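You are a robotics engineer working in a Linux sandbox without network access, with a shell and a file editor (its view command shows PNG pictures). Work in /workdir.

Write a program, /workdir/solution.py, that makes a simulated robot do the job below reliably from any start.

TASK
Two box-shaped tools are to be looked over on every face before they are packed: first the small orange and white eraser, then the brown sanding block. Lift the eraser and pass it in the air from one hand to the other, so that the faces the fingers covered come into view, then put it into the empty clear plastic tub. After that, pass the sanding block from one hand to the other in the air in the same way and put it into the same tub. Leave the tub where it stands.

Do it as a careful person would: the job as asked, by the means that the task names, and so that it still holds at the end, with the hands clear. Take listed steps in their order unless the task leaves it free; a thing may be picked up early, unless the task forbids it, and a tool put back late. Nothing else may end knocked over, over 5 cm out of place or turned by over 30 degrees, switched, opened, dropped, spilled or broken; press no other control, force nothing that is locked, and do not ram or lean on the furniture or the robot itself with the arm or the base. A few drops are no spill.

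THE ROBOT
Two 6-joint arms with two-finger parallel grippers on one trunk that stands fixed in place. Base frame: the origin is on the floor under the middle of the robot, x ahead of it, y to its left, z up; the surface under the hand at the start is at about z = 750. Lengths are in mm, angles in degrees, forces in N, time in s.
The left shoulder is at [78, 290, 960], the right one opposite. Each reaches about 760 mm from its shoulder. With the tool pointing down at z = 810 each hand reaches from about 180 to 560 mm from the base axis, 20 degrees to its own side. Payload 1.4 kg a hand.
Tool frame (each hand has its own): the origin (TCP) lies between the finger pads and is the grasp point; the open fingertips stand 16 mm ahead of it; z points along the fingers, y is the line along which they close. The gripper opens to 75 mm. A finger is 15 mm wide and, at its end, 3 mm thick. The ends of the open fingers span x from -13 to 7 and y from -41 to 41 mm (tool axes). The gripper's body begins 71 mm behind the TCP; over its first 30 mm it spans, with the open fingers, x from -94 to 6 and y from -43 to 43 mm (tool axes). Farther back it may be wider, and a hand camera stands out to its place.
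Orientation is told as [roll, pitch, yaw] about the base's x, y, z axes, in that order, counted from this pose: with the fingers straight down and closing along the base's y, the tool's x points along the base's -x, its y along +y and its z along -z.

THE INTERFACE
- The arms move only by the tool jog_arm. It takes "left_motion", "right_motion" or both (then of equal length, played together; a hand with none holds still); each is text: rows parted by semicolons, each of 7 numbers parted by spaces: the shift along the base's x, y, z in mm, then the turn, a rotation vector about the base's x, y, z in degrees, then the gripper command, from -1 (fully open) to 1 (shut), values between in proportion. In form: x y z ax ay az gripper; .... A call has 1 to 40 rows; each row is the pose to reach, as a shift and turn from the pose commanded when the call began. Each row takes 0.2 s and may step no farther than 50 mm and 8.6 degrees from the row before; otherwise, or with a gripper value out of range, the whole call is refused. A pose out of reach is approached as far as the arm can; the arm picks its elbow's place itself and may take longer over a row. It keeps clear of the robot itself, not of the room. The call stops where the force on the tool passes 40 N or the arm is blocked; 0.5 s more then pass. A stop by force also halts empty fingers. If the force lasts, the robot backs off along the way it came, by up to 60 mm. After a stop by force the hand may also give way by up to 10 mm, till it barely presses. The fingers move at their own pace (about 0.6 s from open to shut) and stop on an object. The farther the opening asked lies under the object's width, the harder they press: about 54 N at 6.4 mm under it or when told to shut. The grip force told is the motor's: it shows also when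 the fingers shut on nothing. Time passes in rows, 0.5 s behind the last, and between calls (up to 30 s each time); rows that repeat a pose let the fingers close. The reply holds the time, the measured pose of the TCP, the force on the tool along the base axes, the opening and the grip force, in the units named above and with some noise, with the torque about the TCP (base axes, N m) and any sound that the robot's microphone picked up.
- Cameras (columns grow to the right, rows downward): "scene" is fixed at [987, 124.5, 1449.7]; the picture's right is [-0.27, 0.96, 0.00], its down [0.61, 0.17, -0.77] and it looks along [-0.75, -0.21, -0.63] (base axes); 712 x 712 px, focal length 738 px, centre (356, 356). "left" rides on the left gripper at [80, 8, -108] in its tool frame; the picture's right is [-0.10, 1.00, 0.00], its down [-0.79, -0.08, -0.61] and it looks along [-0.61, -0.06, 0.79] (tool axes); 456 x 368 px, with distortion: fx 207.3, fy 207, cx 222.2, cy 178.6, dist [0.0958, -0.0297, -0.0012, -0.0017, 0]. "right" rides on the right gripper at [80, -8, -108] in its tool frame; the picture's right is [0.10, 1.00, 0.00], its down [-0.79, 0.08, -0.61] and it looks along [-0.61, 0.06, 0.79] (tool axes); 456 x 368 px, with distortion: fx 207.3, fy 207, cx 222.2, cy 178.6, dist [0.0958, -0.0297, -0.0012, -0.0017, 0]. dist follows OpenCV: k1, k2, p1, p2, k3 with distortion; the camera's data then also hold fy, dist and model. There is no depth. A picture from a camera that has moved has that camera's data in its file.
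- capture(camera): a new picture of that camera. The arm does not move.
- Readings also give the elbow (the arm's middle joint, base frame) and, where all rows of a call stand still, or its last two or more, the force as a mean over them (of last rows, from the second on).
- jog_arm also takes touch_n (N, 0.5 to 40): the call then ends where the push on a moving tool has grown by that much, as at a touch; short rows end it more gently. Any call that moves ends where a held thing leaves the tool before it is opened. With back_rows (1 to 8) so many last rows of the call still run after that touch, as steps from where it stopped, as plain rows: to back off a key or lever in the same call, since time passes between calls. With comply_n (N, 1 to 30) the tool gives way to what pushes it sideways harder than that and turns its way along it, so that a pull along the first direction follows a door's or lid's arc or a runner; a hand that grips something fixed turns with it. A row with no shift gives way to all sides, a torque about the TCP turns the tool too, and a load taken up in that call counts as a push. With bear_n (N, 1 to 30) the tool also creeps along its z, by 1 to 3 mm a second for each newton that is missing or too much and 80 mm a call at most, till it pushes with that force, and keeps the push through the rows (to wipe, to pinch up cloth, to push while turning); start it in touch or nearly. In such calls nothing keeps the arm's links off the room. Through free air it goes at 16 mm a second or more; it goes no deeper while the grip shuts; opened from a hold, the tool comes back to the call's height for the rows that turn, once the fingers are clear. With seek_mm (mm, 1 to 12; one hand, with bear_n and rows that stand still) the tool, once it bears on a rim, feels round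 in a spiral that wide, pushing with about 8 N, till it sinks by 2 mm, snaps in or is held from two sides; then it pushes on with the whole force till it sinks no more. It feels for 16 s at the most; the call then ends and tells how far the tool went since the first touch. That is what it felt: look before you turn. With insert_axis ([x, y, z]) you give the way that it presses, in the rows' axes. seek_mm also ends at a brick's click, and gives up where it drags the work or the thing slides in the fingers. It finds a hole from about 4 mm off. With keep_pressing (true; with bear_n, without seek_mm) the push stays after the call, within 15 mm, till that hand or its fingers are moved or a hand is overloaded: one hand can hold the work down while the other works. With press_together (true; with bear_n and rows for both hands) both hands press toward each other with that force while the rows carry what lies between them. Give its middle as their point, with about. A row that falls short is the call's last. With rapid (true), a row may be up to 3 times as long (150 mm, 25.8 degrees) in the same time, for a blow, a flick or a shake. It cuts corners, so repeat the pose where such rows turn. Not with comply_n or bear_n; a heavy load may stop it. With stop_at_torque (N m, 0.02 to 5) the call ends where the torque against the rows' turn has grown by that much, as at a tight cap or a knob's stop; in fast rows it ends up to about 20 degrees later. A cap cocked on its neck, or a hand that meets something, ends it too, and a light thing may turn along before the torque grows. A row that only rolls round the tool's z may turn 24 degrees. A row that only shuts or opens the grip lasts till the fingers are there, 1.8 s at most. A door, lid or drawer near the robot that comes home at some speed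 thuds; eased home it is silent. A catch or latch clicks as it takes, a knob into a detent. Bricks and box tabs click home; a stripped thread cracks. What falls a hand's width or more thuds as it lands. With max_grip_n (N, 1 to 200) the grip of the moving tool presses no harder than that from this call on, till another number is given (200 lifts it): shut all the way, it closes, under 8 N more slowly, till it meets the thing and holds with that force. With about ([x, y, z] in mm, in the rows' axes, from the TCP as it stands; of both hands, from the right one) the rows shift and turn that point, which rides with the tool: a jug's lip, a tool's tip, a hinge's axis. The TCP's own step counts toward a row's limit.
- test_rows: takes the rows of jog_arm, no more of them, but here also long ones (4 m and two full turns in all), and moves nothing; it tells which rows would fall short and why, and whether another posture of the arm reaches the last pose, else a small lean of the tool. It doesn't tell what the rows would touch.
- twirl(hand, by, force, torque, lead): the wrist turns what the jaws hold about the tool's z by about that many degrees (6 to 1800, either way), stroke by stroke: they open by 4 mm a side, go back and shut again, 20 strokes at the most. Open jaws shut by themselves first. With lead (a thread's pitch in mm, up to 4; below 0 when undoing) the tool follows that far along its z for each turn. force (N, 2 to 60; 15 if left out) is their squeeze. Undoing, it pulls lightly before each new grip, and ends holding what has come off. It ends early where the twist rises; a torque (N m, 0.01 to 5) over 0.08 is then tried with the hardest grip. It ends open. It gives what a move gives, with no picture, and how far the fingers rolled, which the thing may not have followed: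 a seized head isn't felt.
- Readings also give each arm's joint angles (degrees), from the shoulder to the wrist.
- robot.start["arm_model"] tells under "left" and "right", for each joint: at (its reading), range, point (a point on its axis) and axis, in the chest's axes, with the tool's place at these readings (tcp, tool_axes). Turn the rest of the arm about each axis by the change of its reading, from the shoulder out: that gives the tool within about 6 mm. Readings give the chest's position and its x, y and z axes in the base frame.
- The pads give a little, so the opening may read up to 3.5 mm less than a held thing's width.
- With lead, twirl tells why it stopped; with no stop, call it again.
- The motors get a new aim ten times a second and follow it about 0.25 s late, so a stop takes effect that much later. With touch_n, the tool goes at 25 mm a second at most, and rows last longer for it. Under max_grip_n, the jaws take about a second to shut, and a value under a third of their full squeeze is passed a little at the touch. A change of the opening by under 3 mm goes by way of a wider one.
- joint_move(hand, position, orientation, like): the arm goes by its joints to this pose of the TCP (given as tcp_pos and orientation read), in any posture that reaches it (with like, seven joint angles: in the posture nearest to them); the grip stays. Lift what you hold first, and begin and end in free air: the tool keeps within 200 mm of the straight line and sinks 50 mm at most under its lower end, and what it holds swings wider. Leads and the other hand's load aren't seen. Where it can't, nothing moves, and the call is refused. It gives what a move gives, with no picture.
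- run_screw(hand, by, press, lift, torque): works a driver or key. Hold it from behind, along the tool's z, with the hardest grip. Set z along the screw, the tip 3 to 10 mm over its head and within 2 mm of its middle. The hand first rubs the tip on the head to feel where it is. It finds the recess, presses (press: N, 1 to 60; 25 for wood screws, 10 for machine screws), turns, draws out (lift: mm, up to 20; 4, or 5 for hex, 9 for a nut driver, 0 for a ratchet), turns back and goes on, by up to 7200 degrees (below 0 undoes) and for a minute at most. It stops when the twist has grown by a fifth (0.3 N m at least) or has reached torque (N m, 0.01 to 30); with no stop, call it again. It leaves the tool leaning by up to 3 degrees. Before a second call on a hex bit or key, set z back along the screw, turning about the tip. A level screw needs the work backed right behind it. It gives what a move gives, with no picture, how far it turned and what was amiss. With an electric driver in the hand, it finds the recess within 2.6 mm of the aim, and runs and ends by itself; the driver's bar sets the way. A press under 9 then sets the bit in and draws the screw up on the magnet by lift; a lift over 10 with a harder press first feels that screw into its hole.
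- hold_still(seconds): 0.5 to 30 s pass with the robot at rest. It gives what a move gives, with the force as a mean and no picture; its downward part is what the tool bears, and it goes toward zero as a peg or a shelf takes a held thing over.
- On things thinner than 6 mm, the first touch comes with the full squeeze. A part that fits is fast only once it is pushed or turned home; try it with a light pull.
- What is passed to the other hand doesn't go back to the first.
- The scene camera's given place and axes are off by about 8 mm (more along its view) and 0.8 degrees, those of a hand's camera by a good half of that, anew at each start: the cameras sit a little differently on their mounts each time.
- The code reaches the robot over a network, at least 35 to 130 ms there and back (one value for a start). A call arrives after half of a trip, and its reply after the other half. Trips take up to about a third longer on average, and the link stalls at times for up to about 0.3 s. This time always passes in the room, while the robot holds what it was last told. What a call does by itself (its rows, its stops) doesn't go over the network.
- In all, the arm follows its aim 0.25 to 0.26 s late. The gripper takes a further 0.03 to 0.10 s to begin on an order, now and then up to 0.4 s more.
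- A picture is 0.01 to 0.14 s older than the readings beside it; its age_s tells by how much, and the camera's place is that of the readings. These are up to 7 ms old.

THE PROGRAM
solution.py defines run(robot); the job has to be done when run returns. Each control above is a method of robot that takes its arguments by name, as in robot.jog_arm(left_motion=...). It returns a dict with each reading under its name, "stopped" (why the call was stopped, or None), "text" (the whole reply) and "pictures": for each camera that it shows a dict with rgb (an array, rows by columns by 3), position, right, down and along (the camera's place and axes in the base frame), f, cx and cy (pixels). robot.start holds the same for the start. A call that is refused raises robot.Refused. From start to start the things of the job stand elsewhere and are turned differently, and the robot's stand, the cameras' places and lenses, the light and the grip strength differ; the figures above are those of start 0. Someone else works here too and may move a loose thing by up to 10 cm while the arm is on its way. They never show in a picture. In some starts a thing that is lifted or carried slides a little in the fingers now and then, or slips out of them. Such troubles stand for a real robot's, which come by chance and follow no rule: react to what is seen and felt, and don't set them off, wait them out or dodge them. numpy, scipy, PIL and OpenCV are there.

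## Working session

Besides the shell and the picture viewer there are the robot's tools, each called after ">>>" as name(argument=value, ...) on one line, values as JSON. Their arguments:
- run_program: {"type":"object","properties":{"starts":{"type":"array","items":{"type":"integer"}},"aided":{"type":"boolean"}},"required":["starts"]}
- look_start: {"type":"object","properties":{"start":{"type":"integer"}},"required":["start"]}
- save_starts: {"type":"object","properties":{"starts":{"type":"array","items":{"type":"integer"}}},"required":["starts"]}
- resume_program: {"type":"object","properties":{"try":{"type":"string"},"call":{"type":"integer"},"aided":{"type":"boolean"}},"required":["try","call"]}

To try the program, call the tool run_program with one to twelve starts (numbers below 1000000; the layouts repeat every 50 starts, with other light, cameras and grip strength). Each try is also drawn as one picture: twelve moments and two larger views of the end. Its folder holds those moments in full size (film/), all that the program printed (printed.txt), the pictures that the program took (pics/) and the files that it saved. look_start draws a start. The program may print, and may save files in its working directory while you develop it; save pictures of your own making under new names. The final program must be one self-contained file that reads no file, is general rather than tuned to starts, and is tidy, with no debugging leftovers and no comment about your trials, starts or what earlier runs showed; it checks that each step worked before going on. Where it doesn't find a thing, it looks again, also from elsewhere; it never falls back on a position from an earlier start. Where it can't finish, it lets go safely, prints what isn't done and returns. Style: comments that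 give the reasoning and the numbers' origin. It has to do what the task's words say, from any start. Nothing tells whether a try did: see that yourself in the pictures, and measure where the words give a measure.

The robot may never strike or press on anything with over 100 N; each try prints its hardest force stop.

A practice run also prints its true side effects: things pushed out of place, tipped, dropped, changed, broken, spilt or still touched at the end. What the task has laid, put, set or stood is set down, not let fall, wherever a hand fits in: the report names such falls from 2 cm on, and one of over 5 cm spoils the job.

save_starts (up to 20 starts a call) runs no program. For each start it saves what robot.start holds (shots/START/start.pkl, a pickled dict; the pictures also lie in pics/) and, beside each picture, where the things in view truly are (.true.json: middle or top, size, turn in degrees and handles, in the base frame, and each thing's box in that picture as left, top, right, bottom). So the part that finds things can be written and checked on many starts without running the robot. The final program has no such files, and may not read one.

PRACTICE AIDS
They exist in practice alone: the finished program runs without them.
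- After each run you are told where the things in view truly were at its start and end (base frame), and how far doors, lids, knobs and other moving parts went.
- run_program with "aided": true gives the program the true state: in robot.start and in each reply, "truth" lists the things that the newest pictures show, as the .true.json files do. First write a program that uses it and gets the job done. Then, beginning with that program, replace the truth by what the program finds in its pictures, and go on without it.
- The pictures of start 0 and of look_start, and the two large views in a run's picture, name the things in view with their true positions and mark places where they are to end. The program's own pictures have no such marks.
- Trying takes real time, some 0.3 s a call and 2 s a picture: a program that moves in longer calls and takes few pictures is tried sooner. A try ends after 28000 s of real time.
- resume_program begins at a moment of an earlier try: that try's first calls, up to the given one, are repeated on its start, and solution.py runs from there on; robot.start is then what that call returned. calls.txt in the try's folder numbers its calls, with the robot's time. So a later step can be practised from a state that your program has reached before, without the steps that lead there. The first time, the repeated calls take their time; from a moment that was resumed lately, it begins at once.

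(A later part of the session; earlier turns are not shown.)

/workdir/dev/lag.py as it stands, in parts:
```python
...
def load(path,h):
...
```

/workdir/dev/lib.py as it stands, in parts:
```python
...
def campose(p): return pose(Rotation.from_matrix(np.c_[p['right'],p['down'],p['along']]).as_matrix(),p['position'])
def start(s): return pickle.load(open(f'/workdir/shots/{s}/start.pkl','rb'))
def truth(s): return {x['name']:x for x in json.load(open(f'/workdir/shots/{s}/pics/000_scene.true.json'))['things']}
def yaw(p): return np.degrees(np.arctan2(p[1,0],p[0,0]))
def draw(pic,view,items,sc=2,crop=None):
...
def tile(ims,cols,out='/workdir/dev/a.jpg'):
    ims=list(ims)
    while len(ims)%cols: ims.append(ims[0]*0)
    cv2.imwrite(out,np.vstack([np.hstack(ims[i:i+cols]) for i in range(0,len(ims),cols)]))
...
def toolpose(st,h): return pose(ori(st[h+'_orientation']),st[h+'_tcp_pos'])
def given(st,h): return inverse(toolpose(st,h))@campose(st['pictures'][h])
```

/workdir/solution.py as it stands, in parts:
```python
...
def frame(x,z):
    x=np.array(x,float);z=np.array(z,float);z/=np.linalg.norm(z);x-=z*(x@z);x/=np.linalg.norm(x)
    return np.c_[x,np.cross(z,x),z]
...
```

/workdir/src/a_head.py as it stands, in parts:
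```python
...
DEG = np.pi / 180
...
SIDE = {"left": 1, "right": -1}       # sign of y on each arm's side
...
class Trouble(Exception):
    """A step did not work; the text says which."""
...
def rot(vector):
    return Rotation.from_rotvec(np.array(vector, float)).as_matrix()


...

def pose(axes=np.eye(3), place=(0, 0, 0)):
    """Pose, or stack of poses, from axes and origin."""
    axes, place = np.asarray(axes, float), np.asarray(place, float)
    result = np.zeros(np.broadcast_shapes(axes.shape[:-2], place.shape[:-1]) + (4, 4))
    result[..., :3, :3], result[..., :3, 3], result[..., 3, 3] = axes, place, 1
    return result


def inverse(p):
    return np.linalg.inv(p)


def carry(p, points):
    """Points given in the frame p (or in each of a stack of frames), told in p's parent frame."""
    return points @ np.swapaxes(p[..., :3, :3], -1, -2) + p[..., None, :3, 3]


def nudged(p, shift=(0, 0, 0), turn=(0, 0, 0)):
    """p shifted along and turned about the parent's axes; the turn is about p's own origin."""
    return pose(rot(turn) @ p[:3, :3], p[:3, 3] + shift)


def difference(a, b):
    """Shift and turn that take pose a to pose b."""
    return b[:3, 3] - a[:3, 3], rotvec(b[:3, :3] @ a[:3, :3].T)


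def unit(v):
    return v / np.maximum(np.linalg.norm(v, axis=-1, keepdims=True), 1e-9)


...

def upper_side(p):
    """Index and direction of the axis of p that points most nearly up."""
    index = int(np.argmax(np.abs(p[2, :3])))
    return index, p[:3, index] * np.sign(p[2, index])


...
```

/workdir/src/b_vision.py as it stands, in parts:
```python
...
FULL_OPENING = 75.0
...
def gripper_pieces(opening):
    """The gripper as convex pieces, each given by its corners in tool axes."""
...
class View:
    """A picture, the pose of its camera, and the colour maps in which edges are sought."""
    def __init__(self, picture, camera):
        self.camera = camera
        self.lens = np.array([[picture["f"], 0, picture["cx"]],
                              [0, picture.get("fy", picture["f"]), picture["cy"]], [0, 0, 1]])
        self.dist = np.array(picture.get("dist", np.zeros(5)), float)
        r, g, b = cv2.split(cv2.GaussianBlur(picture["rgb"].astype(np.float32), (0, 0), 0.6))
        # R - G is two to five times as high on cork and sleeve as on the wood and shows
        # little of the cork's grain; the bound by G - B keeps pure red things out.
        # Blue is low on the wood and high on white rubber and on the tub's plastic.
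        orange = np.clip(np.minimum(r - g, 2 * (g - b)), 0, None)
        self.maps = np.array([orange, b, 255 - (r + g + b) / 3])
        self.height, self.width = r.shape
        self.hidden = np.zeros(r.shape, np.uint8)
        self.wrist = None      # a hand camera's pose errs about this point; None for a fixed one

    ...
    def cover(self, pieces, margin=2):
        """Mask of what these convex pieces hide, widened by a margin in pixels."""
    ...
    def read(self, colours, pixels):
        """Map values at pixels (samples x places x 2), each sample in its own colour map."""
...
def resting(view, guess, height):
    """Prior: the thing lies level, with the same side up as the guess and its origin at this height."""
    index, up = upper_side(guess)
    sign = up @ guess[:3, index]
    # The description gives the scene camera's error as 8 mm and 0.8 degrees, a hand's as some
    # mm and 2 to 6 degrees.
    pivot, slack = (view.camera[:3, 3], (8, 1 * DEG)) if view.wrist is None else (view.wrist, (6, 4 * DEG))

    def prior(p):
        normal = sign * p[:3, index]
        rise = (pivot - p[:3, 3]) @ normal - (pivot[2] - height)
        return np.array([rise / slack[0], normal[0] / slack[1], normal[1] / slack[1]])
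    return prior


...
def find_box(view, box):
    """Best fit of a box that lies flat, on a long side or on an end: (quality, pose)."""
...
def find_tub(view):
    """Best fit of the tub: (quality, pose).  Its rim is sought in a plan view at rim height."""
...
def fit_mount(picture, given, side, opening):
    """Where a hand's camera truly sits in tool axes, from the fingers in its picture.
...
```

```bash
cd /workdir/dev; cat > t_hand.py <<'E'
from lib import *
def handview(pic,g,m,opening):
    tool=campose(pic)@inverse(g)
    v=View(pic,tool@m); v.wrist=carry(tool,np.array([[-44,0,-166.]]))[0]
    v.hidden=v.cover([carry(tool,p) for p in gripper_pieces(opening)],3)
    return v,tool
if __name__=='__main__':
  ims=[]
  for s in (0,1,3,7,9,17,25,37):
    log=pickle.load(open(f'../runs/005_start{s}/log.pkl','rb')); st=log[0][1]
    G={h:given(st,h) for h in SIDE}; M={h:fit_mount(st['pictures'][h],G[h],h,75)[1] for h in SIDE}
    T={x['name']:x for x in st['truth']}
    for t,r in log[1:]:
        for x in r.get('truth',[]): T[x['name']]=x
        if t not in ('eraser','sanding block','scrap tub','touch'): continue
        h=list(r['pictures'])[0]; pic=r['pictures'][h]; v,tool=handview(pic,G[h],M[h],75)
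        n='eraser' if t=='touch' else t
        model={'eraser':ERASER,'sanding block':BLOCK,'scrap tub':TUB}[n]
        t0=time.time()
        q,at=find_tub(v) if model is TUB else find_box(v,model)
        if at is None: print(s,t,'NONE'); ims.append(draw(pic,v,[],1)); continue
        c=np.array(T[n]['centre'])-(0,0,35*(n=='scrap tub'))
        idx,up=upper_side(at)
        print(s,t[:6],h[0],'q%.2f'%q,'err',at[:3,3]-c,'yaw %.1f'%((yaw(at)-T[n]['yaw']+90)%180-90),'u',idx,'tilt',np.degrees(up[:2]),'in tool',(inverse(tool)@at)[:3,3],'tcpz %.1f'%tool[2,3],'%.1fs'%(time.time()-t0))
        ims.append(draw(pic,v,[(model,at,None)],1))
  for k in range(0,len(ims),22): tile(ims[k:k+22],4,f'/workdir/dev/h{k//22}.jpg')
E
python3 t_hand.py
```

```text
0 eraser r q1.00 err [-7.2  2.2  7.4] yaw 0.5 u 2 tilt [ 3.3 -5.9] in tool [ 22.   -3.7 109.5] tcpz 873.3 2.7s
0 eraser r q1.00 err [-4.2  3.1  3.8] yaw 0.5 u 2 tilt [ 3.  -4.4] in tool [19.9 -2.6 43.1] tcpz 803.0 2.6s
0 eraser r q1.00 err [-2.7  3.   3.3] yaw 0.6 u 2 tilt [ 3.  -4.2] in tool [17.7 -2.8 18.4] tcpz 777.7 3.4s
0 touch r q1.00 err [-2.4  2.8  2.2] yaw 0.7 u 2 tilt [ 2.8 -3.8] in tool [17.5 -1.8  7.5] tcpz 765.7 1.9s
0 scrap  r q0.91 err [-0.5 -5.7  0.2] yaw 0.4 u 2 tilt [1.3 1.2] in tool [-24.3   7.5 182.1] tcpz 932.1 0.5s
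0 scrap  r q0.98 err [ 1.6 -4.7  0.7] yaw 0.6 u 2 tilt [ 0.9 -0.7] in tool [  4.7  -0.6 120.7] tcpz 871.5 0.5s
0 sandin l q1.00 err [ 5.9 -4.3 -2.2] yaw 2.1 u 2 tilt [-0.5  1. ] in tool [ 12.5  -5.6 127.2] tcpz 890.3 0.6s
0 sandin l q1.00 err [ 3.3 -4.5 -3. ] yaw 2.2 u 2 tilt [-2.8  0.6] in tool [20.3 -3.7 80.6] tcpz 842.7 0.6s
0 sandin l q1.00 err [ 0.9 -3.5 -3.9] yaw 2.1 u 2 tilt [-2.3 -0.2] in tool [17.4 -1.8 48.3] tcpz 809.4 0.6s
0 scrap  l q1.00 err [  2.5 -20.3   0.6] yaw 2.1 u 2 tilt [-1.7  3.8] in tool [ 81.7 -41.9 174.1] tcpz 942.6 0.5s
0 scrap  l q0.72 err [-16.5   5.6  -6.5] yaw 2.1 u 2 tilt [-2.   3.4] in tool [-26.1   5.3 111.6] tcpz 857.7 0.5s
1 eraser r q1.00 err [-0.2  1.5 -2.7] yaw -1.3 u 2 tilt [3.6 2.6] in tool [ 13.9   2.7 116.3] tcpz 869.8 3.5s
1 eraser r q0.95 err [-0.4  0.2  0.3] yaw -1.4 u 2 tilt [2.6 3.8] in tool [18.9 -4.5 48.7] tcpz 805.1 3.2s
1 eraser r q1.00 err [ 0.1 -0.   0.5] yaw -1.3 u 2 tilt [-0.6 -1.6] in tool [16.9 -0.5 22.1] tcpz 778.7 3.9s
1 touch r q0.99 err [-0.4  1.1 -0.1] yaw -1.1 u 2 tilt [-0.5 -1.1] in tool [15.9  0.4  9.6] tcpz 765.3 3.1s
1 scrap  r q1.00 err [-1.6  2.4  0.5] yaw -1.5 u 2 tilt [-0.1 -0.6] in tool [ 37.1 -26.5 176.5] tcpz 932.4 0.5s
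1 scrap  r q1.00 err [-2.7  1.6  2.2] yaw -1.6 u 2 tilt [-0.9 -0.3] in tool [  4.7   1.8 120.5] tcpz 872.7 0.5s
1 sandin l q1.00 err [ 3.9  1.3 -2.3] yaw 1.6 u 2 tilt [-1.5 -0.9] in tool [ 13.2  -3.4 126.8] tcpz 889.7 0.7s
1 sandin l q1.00 err [ 2.  -0.6 -3.9] yaw 1.7 u 2 tilt [-2.5 -2. ] in tool [19.7 -0.3 78.3] tcpz 839.4 0.5s
1 sandin l q0.74 err [-13.9  -1.3  -4.9] yaw 1.7 u 2 tilt [-1.6 -0.2] in tool [36.3 -0.8 49.3] tcpz 809.4 0.6s
1 scrap  l q1.00 err [  8.8 -13.9   3.7] yaw 2.8 u 2 tilt [-3.   0.9] in tool [ 65.4  34.2 160.3] tcpz 927.2 0.5s
1 scrap  l q0.99 err [-4.4 -2.3 -3.1] yaw 2.6 u 2 tilt [-2.5 -0.9] in tool [  4.2  -3.1 127.2] tcpz 874.1 0.5s
3 eraser r q0.69 err [ 124.8 -129.1    3. ] yaw 38.2 u 2 tilt [-0.5  0.5] in tool [-179.8  -58.7   91. ] tcpz 839.3 4.0s
3 eraser r q0.94 err [182.1  22.3 -12.2] yaw -60.0 u 2 tilt [ 3.9 -1.4] in tool [-173.   101.8  113.5] tcpz 840.4 3.0s
3 eraser r q0.65 err [150.6 224.7  11.2] yaw -1.7 u 1 tilt [-0.6 -0.9] in tool [-71.8 278.4  84.2] tcpz 836.7 3.2s
3 touch r q0.97 err [ 0.2 -2.1 -3.1] yaw 2.3 u 2 tilt [ 5.2 -1.1] in tool [-10.4  10.5  74.5] tcpz 825.3 2.2s
3 scrap  r q1.00 err [ 7.2 -6.9  5.6] yaw 0.9 u 2 tilt [1.2 0.5] in tool [ 52.   -1.4 157.2] tcpz 920.5 0.4s
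3 scrap  r q0.67 err [-37.6 -34.3   2.2] yaw 3.3 u 2 tilt [-1.2  2.4] in tool [ 59.5  -2.1 130.8] tcpz 887.2 0.3s
3 sandin l q1.00 err [-8.5 -1.8 -1.9] yaw -2.7 u 2 tilt [1.6 0.4] in tool [ 24.8   6.2 126.8] tcpz 890.3 0.5s
3 sandin l q1.00 err [-5.9 -1.3 -3. ] yaw -2.7 u 2 tilt [2.1 0.1] in tool [24.5 10.  81.4] tcpz 843.7 0.5s
3 sandin l q1.00 err [-4.2 -1.5 -3.2] yaw -2.7 u 2 tilt [2.8 0.1] in tool [22.5  6.5 50. ] tcpz 811.9 0.6s
3 scrap  l q1.00 err [-5.4  9.9 -2.2] yaw -2.6 u 2 tilt [ 1.4 -3.1] in tool [  2.2  41.  178.8] tcpz 931.1 0.4s
3 scrap  l q0.68 err [-41.6  13.9  -3.5] yaw -2.0 u 2 tilt [ 0.8 -2.8] in tool [ 22.1  38.  132. ] tcpz 880.9 0.5s
7 eraser r q0.98 err [-4.2 -9.6  0.1] yaw 7.9 u 2 tilt [ 5.5 -2.1] in tool [ 32.3 -19.4 100.6] tcpz 859.3 0.5s
7 eraser r q1.00 err [ 0.9 -4.6  6.1] yaw 7.3 u 2 tilt [5.1 1.3] in tool [14.6 -5.6 46.1] tcpz 808.3 0.6s
7 eraser r q1.00 err [ 1.4 -3.7  4.7] yaw 7.7 u 2 tilt [ 4.7 -2.5] in tool [14.5 -4.4 18.5] tcpz 779.3 0.4s
7 touch r q1.00 err [ 1.2 -3.9  4.1] yaw 7.4 u 2 tilt [4.2 1.1] in tool [15.8 -4.7  7.2] tcpz 767.5 0.5s
7 scrap  r q0.95 err [2.9 4.8 3.4] yaw 7.3 u 2 tilt [-1.   1.4] in tool [-49.7  -8.2 143.8] tcpz 884.3 0.3s
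7 scrap  r q0.95 err [-1.9 -3.3 -5.8] yaw 7.2 u 2 tilt [-0.1  2.7] in tool [-29.5  -3.5 156.9] tcpz 891.5 0.3s
7 sandin l q1.00 err [ 4.  -0.7 -2.2] yaw -5.0 u 2 tilt [ 1.5 -0.4] in tool [ 13.7   1.6 126.1] tcpz 889.1 0.4s
7 sandin l q1.00 err [ 4.3 -0.2 -2.6] yaw -5.2 u 2 tilt [-0.2  0.3] in tool [18.9  1.3 80.1] tcpz 842.5 0.4s
7 sandin l q0.85 err [ 2.8  1.  -2. ] yaw -5.1 u 2 tilt [-0.4  1.4] in tool [19.2  2.1 47.9] tcpz 811.0 0.4s
7 scrap  l q1.00 err [ 5.2 -4.7 -0.1] yaw -5.3 u 2 tilt [0.7 1.3] in tool [  8.7 -41.2 191. ] tcpz 944.5 0.5s
7 scrap  l q0.99 err [ 2.5 -6.3 -0.3] yaw -5.6 u 2 tilt [1.2 2.2] in tool [  3.1   3.  116.5] tcpz 866.2 0.5s
9 eraser r q1.00 err [-2.1  1.9  0.2] yaw -4.2 u 2 tilt [ 2.4 -3.5] in tool [ 16.8   2.  114.3] tcpz 870.7 4.4s
9 eraser r q1.00 err [0.3 0.8 0.8] yaw -4.7 u 2 tilt [ 0.1 -1. ] in tool [17.5 -1.7 47. ] tcpz 804.0 4.7s
9 eraser r q1.00 err [ 1.8 -0.  -0. ] yaw -4.4 u 2 tilt [ 2.2 -2.5] in tool [14.9 -1.8 22. ] tcpz 778.0 3.2s
9 touch r q1.00 err [ 2.   0.1 -0.5] yaw -4.3 u 2 tilt [ 2.6 -2.7] in tool [13.2 -0.5 10.3] tcpz 765.8 2.7s
9 scrap  r q1.00 err [-7.2  3.8  1.8] yaw -5.2 u 2 tilt [ 0.8 -3. ] in tool [ 85.9  65.2 150.5] tcpz 918.6 0.3s
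9 scrap  r q0.98 err [-0.3 -1.5  6. ] yaw -5.0 u 2 tilt [ 1.1 -1.1] in tool [ -2.6  -2.7 110.1] tcpz 866.1 0.3s
9 sandin l q1.00 err [7.8 3.2 0.5] yaw 0.9 u 2 tilt [-2.5 -1.6] in tool [ 21.1   2.9 121.7] tcpz 888.0 0.5s
9 sandin l q1.00 err [ 5.6  1.4 -0.4] yaw 0.8 u 2 tilt [-2.7 -2. ] in tool [22.4  2.8 80.6] tcpz 845.5 0.5s
9 sandin l q0.70 err [-18.9  16.   -1.1] yaw 0.9 u 2 tilt [-0.2  0.1] in tool [38.8  5.  36.5] tcpz 799.6 0.2s
9 scrap  l q0.60 err [276.  239.8   7.4] yaw 28.2 u 2 tilt [-2.  -1.2] in tool [-10.3 174.6 127.9] tcpz 883.1 0.3s
9 scrap  l q0.90 err [ 4.7 -7.3  5.3] yaw 1.1 u 2 tilt [-2.1  1. ] in tool [ -5.8  25.9 116. ] tcpz 872.1 0.3s
17 eraser r q1.00 err [ 6.1 -3.2 -3.9] yaw 4.9 u 2 tilt [-2.1  0.2] in tool [  6.4   0.7 121.1] tcpz 873.3 3.7s
17 eraser r q0.99 err [ 1.  -2.5 -3.7] yaw 4.6 u 2 tilt [-1.   0.4] in tool [17.  -2.  49.8] tcpz 802.1 2.0s
17 eraser r q1.00 err [ 0.1 -0.5 -3.2] yaw 4.5 u 2 tilt [-1.7  0.5] in tool [16.9 -1.1 26.3] tcpz 779.1 2.9s
17 touch r q1.00 err [-0.1 -0.1 -4.9] yaw 4.5 u 2 tilt [-1.5  0.5] in tool [17.7 -1.  12. ] tcpz 763.2 4.0s
17 scrap  r q0.93 err [ 1.4 20.8 13.5] yaw 3.5 u 2 tilt [-3.8 -1.3] in tool [-40.4  56.9 158.9] tcpz 902.8 0.5s
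17 scrap  r q0.65 err [18.3 36.7  6.8] yaw 4.0 u 2 tilt [-3.  -2.3] in tool [-45.8  61.1 163.9] tcpz 897.5 0.5s
17 sandin l q0.99 err [-9.9  2.7 -2.3] yaw -2.1 u 2 tilt [5.4 0.9] in tool [ 23.   10.9 127.1] tcpz 890.3 0.4s
17 sandin l q1.00 err [-26.8 -23.8  47.2] yaw -40.7 u 0 tilt [2.8 0.7] in tool [57.7 10.1 29.4] tcpz 842.1 0.3s
17 sandin l q0.90 err [-4.8 -0.2 -3.4] yaw -1.6 u 2 tilt [ 4.2 -1. ] in tool [22.4  1.6 46.4] tcpz 807.9 0.3s
17 scrap  l q0.71 err [-34.5  62.9   4.5] yaw 88.6 u 2 tilt [-1.7 -1.9] in tool [ 90.7  88.1 155.1] tcpz 926.8 0.4s
17 scrap  l q0.83 err [-25.4   9.4  -1.3] yaw -1.6 u 2 tilt [ 4.6 -3. ] in tool [ 42.9  17.  130.8] tcpz 882.0 0.4s
25 eraser r q0.98 err [-1.5  1.   1.3] yaw 1.5 u 2 tilt [3.  0.4] in tool [ 18.7  -1.  105.9] tcpz 864.5 3.5s
25 eraser r q0.97 err [-5.2 -7.4 -0.6] yaw 1.2 u 2 tilt [0.4 4.5] in tool [12.9  1.3 71.2] tcpz 827.0 2.5s
25 eraser r q1.00 err [13.1 -8.4  5.3] yaw 1.5 u 2 tilt [ 0.3 -2.4] in tool [-30.8  75.6  61.7] tcpz 819.9 2.8s
25 touch r q0.92 err [-2.3 -0.8  2.5] yaw 0.9 u 2 tilt [-3.5 -0.7] in tool [-18.7  82.5  30.3] tcpz 786.8 2.2s
25 scrap  r q0.92 err [-0.9  3.9  1.5] yaw 1.7 u 2 tilt [-0.1 -0.8] in tool [-12.5 -47.6 153.2] tcpz 890.9 0.6s
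25 scrap  r q0.94 err [-1.4  3.2  0.7] yaw 1.8 u 2 tilt [ 0.4 -0.4] in tool [-10.8 -38.1 161.4] tcpz 899.3 0.6s
25 sandin l q1.00 err [13.5 10.5  5.6] yaw -5.6 u 2 tilt [-1.3  1.1] in tool [ 48.9  26.3 102.4] tcpz 882.4 0.5s
25 sandin l q1.00 err [10.7  9.3  1.9] yaw -5.7 u 2 tilt [-0.8  1.5] in tool [35.7 18.4 50.4] tcpz 821.6 0.6s
25 sandin l q0.99 err [-12.2   2.5 -10.1] yaw -5.1 u 2 tilt [0.9 1.3] in tool [11.  -0.5 52.5] tcpz 806.7 0.5s
25 scrap  l q0.97 err [  4.  -18.1   6.6] yaw -4.6 u 2 tilt [-1.   1.3] in tool [-87.4  39.1 166.7] tcpz 908.9 0.5s
25 scrap  l q0.66 err [ 31.4 -33.8  18.7] yaw -3.9 u 2 tilt [-4.5 -0.9] in tool [-69.5  30.7 167.3] tcpz 915.2 0.5s
37 eraser r q1.00 err [ 2.5 -3.  -1.6] yaw -8.2 u 2 tilt [-2.9 -0.6] in tool [-31.4 -46.9  96.1] tcpz 843.7 5.7s
37 eraser r q0.98 err [ 3.5 -3.  -0.2] yaw -8.5 u 2 tilt [-2.1 -0.7] in tool [-28.6 -44.7  97.2] tcpz 846.0 4.3s
37 eraser r q1.00 err [ 3.8 -3.1 -0.4] yaw -8.4 u 2 tilt [-2.2 -0.5] in tool [-28.8 -45.1  95.9] tcpz 844.6 3.7s
37 touch r q1.00 err [ 0.4 -4.6 -1.4] yaw -7.1 u 2 tilt [-5.3 -0.6] in tool [-32.5 -51.1  56.4] tcpz 805.6 4.2s
37 scrap  r q0.99 err [-5.8 20.7  3.2] yaw -7.0 u 2 tilt [-0.3 -5.7] in tool [ 58.   51.7 145.5] tcpz 914.2 0.5s
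37 scrap  r q0.96 err [-0.5 22.3  6.7] yaw -6.8 u 2 tilt [-0.4 -5.5] in tool [ 43.6  43.1 150.9] tcpz 917.6 0.5s
37 sandin l q1.00 err [-7.1  1.9  0.1] yaw -0.4 u 2 tilt [ 1.8 -0.6] in tool [ 29.8   0.2 125.9] tcpz 891.6 0.4s
37 sandin l q1.00 err [-4.7  2.2 -0.7] yaw -0.5 u 2 tilt [2.3 0.1] in tool [25.7  2.3 77.2] tcpz 841.7 0.4s
37 sandin l q0.99 err [-2.7  2.5 -0.7] yaw -0.5 u 2 tilt [2.5 0. ] in tool [22.3  2.8 45.8] tcpz 810.0 0.3s
37 scrap  l q0.94 err [-8.7  7.1 -6.7] yaw -0.6 u 2 tilt [ 3.4 -0.1] in tool [ 25.  -78.1 175.7] tcpz 935.5 0.4s
37 scrap  l q0.94 err [-8.7  7.1 -6.6] yaw -0.6 u 2 tilt [ 3.4 -0.1] in tool [ 24.6 -77.3 175.2] tcpz 934.8 0.4s
```

View /workdir/dev/h0.jpg

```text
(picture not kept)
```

```bash
cd /workdir/dev; python3 - <<'E'
from lib import *
for s in range(40):
    T=truth(s); row=[]
    for n,sy in (('eraser',-1),('scrap tub',1),('sanding block',1),('scrap tub',-1)):
        c=np.array(T[n]['centre']); d=c[:2]-(60,300*sy); az=np.degrees(np.arctan2(d[1],d[0]))
        row.append('%s r%4.0f rel%4.0f'%(n[:3],np.linalg.norm(d),(T[n]['yaw']-az+90)%180-90))
    print('%2d'%s,' | '.join(row), T['scrap tub']['centre'][:2], [k for k in T if k not in('eraser','scrap tub','sanding block')])
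E
ls ../runs/004_start0/pics ../runs/005_start0/film
```

```text
 0 era r 467 rel -74 | scr r 448 rel -22 | san r 391 rel  -2 | scr r 450 rel  74 [394.0, 1.0] ['foam offcut']
 1 era r 368 rel -59 | scr r 468 rel  36 | san r 352 rel   3 | scr r 479 rel -42 [426.0, 9.0] ['foam offcut']
 2 era r 386 rel -41 | scr r 533 rel -66 | san r 488 rel  34 | scr r 493 rel  42 [475.0, -34.0] []
 3 era r 528 rel -29 | scr r 523 rel  78 | san r 431 rel  86 | scr r 482 rel   5 [462.0, -34.0] []
 4 era r 419 rel  71 | scr r 598 rel  34 | san r 409 rel -49 | scr r 579 rel -27 [566.0, -18.0] []
 5 era r 400 rel -59 | scr r 544 rel  50 | san r 471 rel -83 | scr r 506 rel -20 [490.0, -33.0] []
 6 era r 495 rel  34 | scr r 537 rel -40 | san r 327 rel   0 | scr r 452 rel  65 [449.0, -70.0] []
 7 era r 472 rel -26 | scr r 481 rel -89 | san r 348 rel -48 | scr r 577 rel  22 [490.0, 84.0] ['foam offcut']
 8 era r 477 rel -79 | scr r 456 rel -58 | san r 473 rel -20 | scr r 451 rel  39 [400.0, -4.0] []
 9 era r 375 rel -51 | scr r 462 rel -76 | san r 464 rel -40 | scr r 459 rel  23 [409.0, -2.0] []
10 era r 406 rel  -8 | scr r 587 rel -77 | san r 463 rel -15 | scr r 558 rel  40 [547.0, -27.0] []
11 era r 506 rel -84 | scr r 553 rel -17 | san r 524 rel  60 | scr r 517 rel -85 [502.0, -32.0] []
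12 era r 380 rel -77 | scr r 551 rel  22 | san r 395 rel -84 | scr r 582 rel -41 [540.0, 29.0] []
13 era r 376 rel -30 | scr r 493 rel -32 | san r 435 rel -50 | scr r 516 rel  75 [465.0, 19.0] []
14 era r 521 rel   2 | scr r 509 rel -83 | san r 442 rel  16 | scr r 477 rel  22 [451.0, -26.0] []
15 era r 429 rel  34 | scr r 406 rel  13 | san r 387 rel -21 | scr r 454 rel -75 [367.0, 34.0] ['foam offcut']
16 era r 349 rel  11 | scr r 427 rel -71 | san r 353 rel -20 | scr r 477 rel  26 [397.0, 38.0] ['foam offcut']
17 era r 346 rel -26 | scr r 453 rel  22 | san r 405 rel  56 | scr r 605 rel -45 [482.0, 134.0] []
18 era r 303 rel  24 | scr r 487 rel -41 | san r 412 rel -74 | scr r 423 rel  56 [400.0, -48.0] ['foam offcut']
19 era r 400 rel  59 | scr r 467 rel  54 | san r 410 rel -81 | scr r 462 rel -27 [415.0, -4.0] []
20 era r 364 rel -13 | scr r 604 rel  77 | san r 435 rel  43 | scr r 497 rel  12 [514.0, -98.0] []
21 era r 495 rel -37 | scr r 528 rel  -1 | san r 390 rel  29 | scr r 560 rel -68 [513.0, 29.0] []
22 era r 501 rel  87 | scr r 501 rel  63 | san r 413 rel   3 | scr r 444 rel -16 [423.0, -45.0] []
23 era r 476 rel -51 | scr r 558 rel -89 | san r 327 rel  64 | scr r 479 rel  21 [479.0, -68.0] []
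24 era r 441 rel  63 | scr r 391 rel  15 | san r 387 rel  38 | scr r 508 rel -68 [388.0, 88.0] ['foam offcut']
25 era r 490 rel -28 | scr r 581 rel -34 | san r 469 rel  35 | scr r 627 rel  87 [583.0, 46.0] []
26 era r 469 rel -50 | scr r 518 rel -46 | san r 435 rel -11 | scr r 521 rel  64 [484.0, 2.0] []
27 era r 458 rel  80 | scr r 463 rel -56 | san r 396 rel -19 | scr r 420 rel  38 [383.0, -32.0] ['foam offcut']
28 era r 514 rel -35 | scr r 410 rel -24 | san r 405 rel -52 | scr r 498 rel  74 [397.0, 66.0] []
29 era r 493 rel -35 | scr r 518 rel   6 | san r 469 rel -88 | scr r 510 rel -65 [477.0, -7.0] []
30 era r 351 rel -47 | scr r 426 rel  53 | san r 363 rel -79 | scr r 536 rel -23 [430.0, 88.0] []
31 era r 400 rel  73 | scr r 482 rel  13 | san r 423 rel -17 | scr r 409 rel -71 [387.0, -54.0] ['foam offcut']
32 era r 380 rel -71 | scr r 551 rel   0 | san r 418 rel  37 | scr r 530 rel -67 [509.0, -19.0] []
33 era r 465 rel -72 | scr r 491 rel -65 | san r 432 rel  29 | scr r 555 rel  45 [486.0, 56.0] []
34 era r 334 rel  74 | scr r 482 rel -33 | san r 455 rel  -5 | scr r 419 rel  64 [394.0, -47.0] []
35 era r 450 rel -67 | scr r 541 rel  48 | san r 411 rel  54 | scr r 462 rel -25 [458.0, -66.0] []
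36 era r 478 rel  76 | scr r 474 rel  44 | san r 365 rel -46 | scr r 389 rel -44 [367.0, -61.0] ['foam offcut']
37 era r 578 rel  48 | scr r 539 rel -79 | san r 440 rel  20 | scr r 490 rel  30 [476.0, -42.0] []
38 era r 465 rel  56 | scr r 475 rel  67 | san r 413 rel -46 | scr r 464 rel -12 [421.0, -8.0] []
39 era r 366 rel  40 | scr r 451 rel -75 | san r 385 rel -79 | scr r 493 rel  27 [424.0, 33.0] []
../runs/004_start0/pics:
000_left.json
000_left.png
000_right.json
000_right.png
000_scene.json
000_scene.png
003_left.json
003_left.png
004_right.json
004_right.png
007_left.json
007_left.png
008_right.json
008_right.png
010_left.json
010_left.png
011_right.json
011_right.png
013_left.json
013_left.png
014_right.json
014_right.png
020_left.json
020_left.png
021_right.json
021_right.png
022_scene.json
022_scene.png

../runs/005_start0/film:
00_0s.png
01_8s.png
02_8s.png
03_13s.png
04_23s.png
05_23s.png
06_30s.png
07_30s.png
08_36s.png
09_41s.png
10_41s.png
11_45s.png
```

```bash
cd /workdir; python3 - <<'E'
import re
p='src/a_head.py'; s=open(p).read()
s=s.replace('''def upper_side(p):''','''def angle_about(axis, a, b):
    """Angle of the turn about a unit axis that takes direction a toward b; a and b may be stacks."""
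    return np.arctan2(np.cross(a, b) @ axis, (a * b).sum(-1) - (a @ axis) * (b @ axis))


def upper_side(p):''')
s=s.replace('''def nudged(p,''','''def turned(axis, angle):
    """Pose, or stack of poses, that is a pure turn about an axis."""
    return pose(rot(np.multiply.outer(angle, axis)))


def nudged(p,''')
open(p,'w').write(s)
E
cat > src/c_arm.py <<'E'


# ---------------------------------------------------------------- the arms' geometry

class Arm:
    """Joint angles from tool poses and back, for one pose or a stack, by the robot's arm model."""
    JOINTS = [0, 1, 3, 4, 5, 6]       # the third of the seven readings is no joint

    def __init__(self, start, side):
        model = start["arm_model"][side]
        chest = pose(true_axes(np.array(start["chest axes"]).T), start["chest position"])
        self.at = np.array(model["at"])[self.JOINTS] * DEG
        self.low, self.high = np.array(model["range"])[self.JOINTS].T * DEG
        self.points = p = carry(chest, np.array(model["point"])[self.JOINTS])
        self.axes = a = unit(np.array(model["axis"])[self.JOINTS] @ chest[:3, :3].T)
        self.home = chest @ pose(true_axes(np.array(model["tool_axes"]).T), model["tcp"])
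        self.wrist = p[5] + a[5] * ((p[4] - p[5]) @ a[5])      # where the last two axes meet
        self.upper, self.fore = p[2] - p[1], p[3] - p[2]
        self.bend = angle_about(a[1], self.upper, self.fore)
        # The arm stalls shortly before its elbow is straight, so that counts as a limit.
        self.low[2] = self.at[2] - self.bend + 12 * DEG

    def swing(self, joint, angle):
        point = self.points[joint]
        return pose(place=point) @ turned(self.axes[joint], angle) @ pose(place=-point)

    def tool(self, joints):
        result = self.home
        for joint in reversed(range(6)):
            result = self.swing(joint, joints[..., joint] - self.at[joint]) @ result
        return result

    def joints(self, tool):
        """The elbow-up posture.  The first joint turns the arm's plane through the wrist; the
        next three are parallel and pitch the hand in that plane; the last two make up the rest."""
        p, a = self.points, self.axes
        motion = tool @ inverse(self.home)
        slew = angle_about(a[0], self.wrist - p[0], carry(motion, self.wrist[None])[..., 0, :] - p[0])
        motion = self.swing(0, -slew) @ motion
        pitch = angle_about(a[1], a[5], motion[..., :3, :3] @ a[5])
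        rest = turned(a[1], -pitch) @ motion
        tilt = angle_about(a[4], a[5], rest[..., :3, :3] @ a[5])
        roll = angle_about(a[5], a[4], (turned(a[4], -tilt) @ rest)[..., :3, :3] @ a[4])
        span = (carry(motion, self.wrist[None])[..., 0, :] - p[1]
                - turned(a[1], pitch)[..., :3, :3] @ (self.wrist - p[3]))
        upper, fore = np.linalg.norm(self.upper), np.linalg.norm(self.fore)
        cosine = ((span ** 2).sum(-1) - upper ** 2 - fore ** 2) / (2 * upper * fore)
        # Beyond reach the bend goes on below zero, so that a search can tell how far beyond.
        elbow = np.arccos(np.clip(cosine, -1, 1)) - np.maximum(cosine - 1, 0) - self.bend
        shoulder = angle_about(a[1], self.upper + turned(a[1], elbow)[..., :3, :3] @ self.fore, span)
        changes = np.stack([slew, shoulder, elbow, pitch - shoulder - elbow, tilt, roll], -1)
        return (self.at + changes + np.pi) % (2 * np.pi) - np.pi

    def margin(self, tool):
        """Degrees that the tightest joint has to spare at this pose."""
        joints = self.joints(tool)
        return np.minimum(joints - self.low, self.high - joints).min(-1) / DEG
E
python3 - <<'E'
p='/workdir/src/a_head.py'; s=open(p).read()
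s=s.replace('''def pose(axes''','''def true_axes(rounded):
    """The rotation nearest to axes that were told with few digits."""
    return Rotation.from_matrix(rounded).as_matrix()


def pose(axes''')
open(p,'w').write(s)
E
cd dev; python3 - <<'E'
from lib import *
log=pickle.load(open(f'../runs/005_start3/log.pkl','rb')); st=log[0][1]
np.set_printoptions(precision=2)
for h in SIDE:
    A=Arm(st,h); print(A.low/DEG)
    P=np.array([toolpose(r,h) for t,r in log if 'left_tcp_pos' in r]); Q=np.array([np.array(r[h+'_joint angles'])[Arm.JOINTS] for t,r in log if 'left_tcp_pos' in r])
    q=A.joints(P); print(abs(q/DEG-Q).max(0), abs(A.tool(q)-P).max((0,1)), A.margin(P[3]), A.joints(P[3])/DEG)
    P=np.tile(P,(200,1,1)); t0=time.time(); A.joints(P); print(len(P),time.time()-t0)
E
```

```text
[-148.    -88.     25.76  -88.      2.   -118.  ]
[0.11 1.45 2.9  1.46 0.21 0.07] [0.   0.   0.   0.09] 22.452453358484675 [  0.29  -3.08 152.55 -58.68  90.19   0.17]
5000 0.014105081558227539
[-148.    -88.     25.75  -88.      2.   -118.  ]
[0.07 0.67 1.52 0.8  0.07 0.11] [0.   0.   0.   0.01] -7.988418374072682 [ 5.22 74.32 17.76 83.04 90.32 26.54]
5000 0.011753320693969727
```

```bash
cd /workdir; cat > src/d_hand.py <<'E'


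# ---------------------------------------------------------------- moving a hand

# How far each joint's command can change before friction lets the joint follow (either way
# from the middle), from the difference between commanded and read angles.
PLAY = np.array([0.3, 0.8, 0.7, 0.5, 0.4, 0.2]) * DEG
ROW_TURN, MOST_ROWS = 6.5 * DEG, 40   # under the interface's 8.6 degrees a row; its rows a call
BRISK, GENTLE = 35.0, 8.0             # mm a row: in free air, and close to things


def line(a, b):
    """Closely spaced poses on the straight way from a to b."""
    shift, turn = difference(a, b)
    share = np.linspace(0, 1, 2 + int(np.linalg.norm(shift) + np.linalg.norm(turn) / DEG))[:, None]
    return pose(rot(share * turn) @ a[:3, :3], a[:3, 3] + share * shift)


def camera_pose(picture):
    axes = np.column_stack([picture["right"], picture["down"], picture["along"]])
    return pose(true_axes(axes), picture["position"])


class Hand:
    """One arm with its gripper and camera.  All its poses are as the robot reads them."""

    def __init__(self, robot, side):
        self.robot, self.side, self.reply = robot, side, robot.start
        self.arm = Arm(robot.start, side)
        self.grip = -1.0
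        self.slack = np.zeros(6)          # where each joint's command stands within its play
        picture = robot.start["pictures"][side]
        self.given_mount = inverse(self.tool) @ camera_pose(picture)
        self.mount_quality, self.mount = fit_mount(picture, self.given_mount, side, self.opening)

    @property
    def tool(self):
        axes = Rotation.from_euler("xyz", self.reply[self.side + "_orientation"], degrees=True)
        return pose(axes.as_matrix() @ DOWN, self.reply[self.side + "_tcp_pos"])

    @property
    def opening(self):
        return self.reply[self.side + "_opening"]

    def jog(self, rows):
        text = ";".join(" ".join("%.2f" % value for value in (*row, self.grip)) for row in rows)
        self.reply = self.robot.jog_arm(**{self.side + "_motion": text})
        if self.reply["stopped"]:
            self.slack = np.zeros(6)
            raise Trouble("the %s hand was stopped: %s" % (self.side, self.reply["stopped"]))

    def open_to(self, opening):
        self.grip = 1 - 2 * min(opening, FULL_OPENING) / FULL_OPENING
        self.jog(np.zeros((2, 6)))

    def follow(self, path, pace):
        """Run along closely spaced poses, the first of which is where the hand is."""
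        steps = [difference(a, b) for a, b in zip(path, path[1:])]
        effort = np.cumsum([0] + [max(np.linalg.norm(shift) / pace, np.linalg.norm(turn) / ROW_TURN)
                                  for shift, turn in steps])
        marks = np.linspace(0, effort[-1], 2 + int(effort[-1]))[1:-1]
        poses = path[[0, *np.searchsorted(effort, marks), -1]]
        before = self.arm.joints(self.tool)
        for first in range(0, len(poses) - 1, MOST_ROWS):
            rows = [difference(poses[first], p) for p in poses[first + 1:first + 1 + MOST_ROWS]]
            self.jog([(*shift, *turn / DEG) for shift, turn in rows])
        # A joint that moved was dragged along, so its command leads by the whole play.
        asked = self.arm.joints(path[-1]) - self.arm.joints(path[0])
        moved = self.arm.joints(self.tool) - before
        self.slack = np.where(np.abs(moved) > 0.25 * PLAY, np.sign(moved) * PLAY,
                              np.clip(self.slack + asked - moved, -PLAY, PLAY))

    def go(self, goal, pace=GENTLE, within=1.0, tries=3):
        """Go straight to a pose, and correct till the reading is within so many mm and degrees."""
        if self.arm.margin(goal) < 0:
            raise Trouble("the %s hand cannot reach where it should go" % self.side)
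        wanted = self.arm.joints(goal)
        for _ in range(tries):
            shift, turn = difference(self.tool, goal)
            if max(np.linalg.norm(shift), np.linalg.norm(turn) / DEG) < within:
                return
            # Each joint is told to go beyond by the play that it has to take up.
            error = wanted - self.arm.joints(self.tool)
            beyond = np.where(np.abs(error) > 0.05 * DEG, np.sign(error) * PLAY - self.slack, 0)
            self.follow(line(self.tool, self.arm.tool(wanted + beyond)), pace)

    def travel(self, goal):
        start, end = self.arm.joints(self.tool), self.arm.joints(goal)
        count = 2 + int(4 * np.abs(end - start).max() / DEG)
        self.follow(self.arm.tool(np.linspace(start, end, count)), BRISK)

    def look(self):
        """A new picture from the hand's camera, with the hand's own parts masked."""
        picture = self.robot.capture(camera=self.side)["pictures"][self.side]
        tool = camera_pose(picture) @ inverse(self.given_mount)
        view = View(picture, tool @ self.mount)
        view.pivot = tool[:3, 3]
        view.hidden = view.cover([carry(tool, piece) for piece in gripper_pieces(self.opening)], 3)
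        return view
E
cat > dev/spy.py <<'E'


# ---- development only
import pickle as _pickle, traceback as _tb, time as _time
LOG = []
class _Spy:
    def __init__(s, robot): s._r = robot; s.start = robot.start; s.Refused = robot.Refused; LOG.append(('start', {}, robot.start))
    def __getattr__(s, name):
        def call(**k):
            r = getattr(s._r, name)(**k); LOG.append((name, k, r)); return r
        return call
NOTES = []
def note(*a):
    with np.printoptions(precision=1, suppress=True, linewidth=200):
        NOTES.append('[%d] ' % (len(LOG) - 1) + ' '.join('%.2f' % x if isinstance(x, float) else str(x) for x in a))
def keep(tag, **k): LOG.append((tag, k, {}))
_run = run
def run(robot):
    try: _run(_Spy(robot))
    except Exception: print(_tb.format_exc())
    finally:
        _pickle.dump(LOG, open('log.pkl', 'wb')); open('notes.txt', 'w').write('\n'.join(NOTES) + '\n')
E
cat > dev/p_shape.py <<'E'

def run(robot):
    H={h:Hand(robot,h) for h in SIDE}
    for h in H: H[h].travel(pose(DOWN,(300,460*SIDE[h],1000)))
    sc=camera_pose(robot.start['pictures']['scene']); r,d,a=sc[:3,:3].T
    for h in ('right','left'):
        hand=H[h]; p=(520,-20+60*SIDE[h],1020)
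        for x,z in ((r,d),(-r,d),(a,d),(a,r*-SIDE[h]),(d,r*-SIDE[h]),(-d,r*-SIDE[h])):
            g=pose(frame(x,z),p); note(h,hand.arm.margin(g))
            if hand.arm.margin(g)<3: continue
            hand.travel(g); hand.go(g); robot.capture(camera='scene'); keep('shape',side=h,tool=hand.tool,opening=hand.opening)
            if z is d and x is a:
                hand.open_to(20); robot.capture(camera='scene'); keep('shape',side=h,tool=hand.tool,opening=hand.opening); hand.open_to(75)
        hand.travel(pose(DOWN,(300,460*SIDE[h],1000)))
    hand=H['right']; g=pose(DOWN,(480,-230,900)); hand.travel(g)
    rng=np.random.default_rng(1)
    for k in range(30):
        t=nudged(g,rng.normal(size=3)*(3 if k%2 else 10),rng.normal(size=3)*DEG*(1 if k%2 else 3))
        for i in range(3):
            q0=hand.arm.joints(hand.tool); hand.go(t,tries=1,within=0.01); s,u=difference(t,hand.tool)
            note(k,i,s,u/DEG,'want',(hand.arm.joints(t)-q0)/DEG*10,'err',(hand.arm.joints(hand.tool)-hand.arm.joints(t))/DEG*10)
E
cat > build.sh <<'E'
#!/bin/bash
# build.sh [extra files]: joins the sources into solution.py
cd /workdir; cat src/[a-y]_*.py "$@" > solution.py; python3 -c "import ast;ast.parse(open('/workdir/solution.py').read())"
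E
chmod +x build.sh; sed -i 's/self.wrist = None      # a hand/self.pivot = None      # a hand/; s/if view.wrist is None else (view.wrist/if view.pivot is None else (view.pivot/' src/b_vision.py; sed -i 's/v.wrist=carry(tool,np.array(\[\[-44,0,-166.\]\]))\[0\]/v.pivot=tool[:3,3]/' dev/t_hand.py; ./build.sh dev/p_shape.py dev/spy.py
```

```text
(no output)
```

>>> run_program(starts=[2], aided=true)

```text
start 2: the program ran to its end; ended at 134 s after 103 calls; force stops 0; side effects: none; picture: runs/006_start2/film.png
truly, at the start (base frame, mm): eraser middle [445.0, -271.0, 756.0], turned 143.0 degrees; scrap tub middle [475.0, -34.0, 785.0], turned 75.0 degrees; sanding block middle [547.0, 263.0, 765.0], turned -150.0 degrees
truly, at the end (base frame, mm): eraser middle [445.0, -271.0, 756.0], turned 143.0 degrees; scrap tub middle [475.0, -34.0, 785.0], turned 75.0 degrees; sanding block middle [547.0, 263.0, 765.0], turned -150.0 degrees; foam flower middle [909.0, -195.0, 791.0], turned 90.0 degrees; foam flower middle [911.0, -273.0, 791.0], turned 90.0 degrees; foam flower middle [906.0, -117.0, 791.0], turned 90.0 degrees; foam tulip middle [921.0, -145.0, 807.0], turned 90.0 degrees; foam offcut middle [778.0, 83.0, 789.0], turned 3.0 degrees; foam flower middle [935.0, -66.0, 791.0], turned 90.0 degrees; unpainted foam flower head middle [619.0, 661.0, 759.0], turned 104.0 degrees
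Traceback (most recent call last):
  File "solution.py", line 759, in run
    try: _run(_Spy(robot))
         ~~~~^^^^^^^^^^^^^
  File "solution.py", line 739, in run
    q0=hand.arm.joints(hand.tool); hand.go(t,tries=1,within=0.01); s,u=difference(t,hand.tool)
                                   ~~~~~~~^^^^^^^^^^^^^^^^^^^^^^^
  File "solution.py", line 696, in go
    raise Trouble("the %s hand cannot reach where it should go" % self.side)
<run_path>.Trouble: the right hand cannot reach where it should go
```

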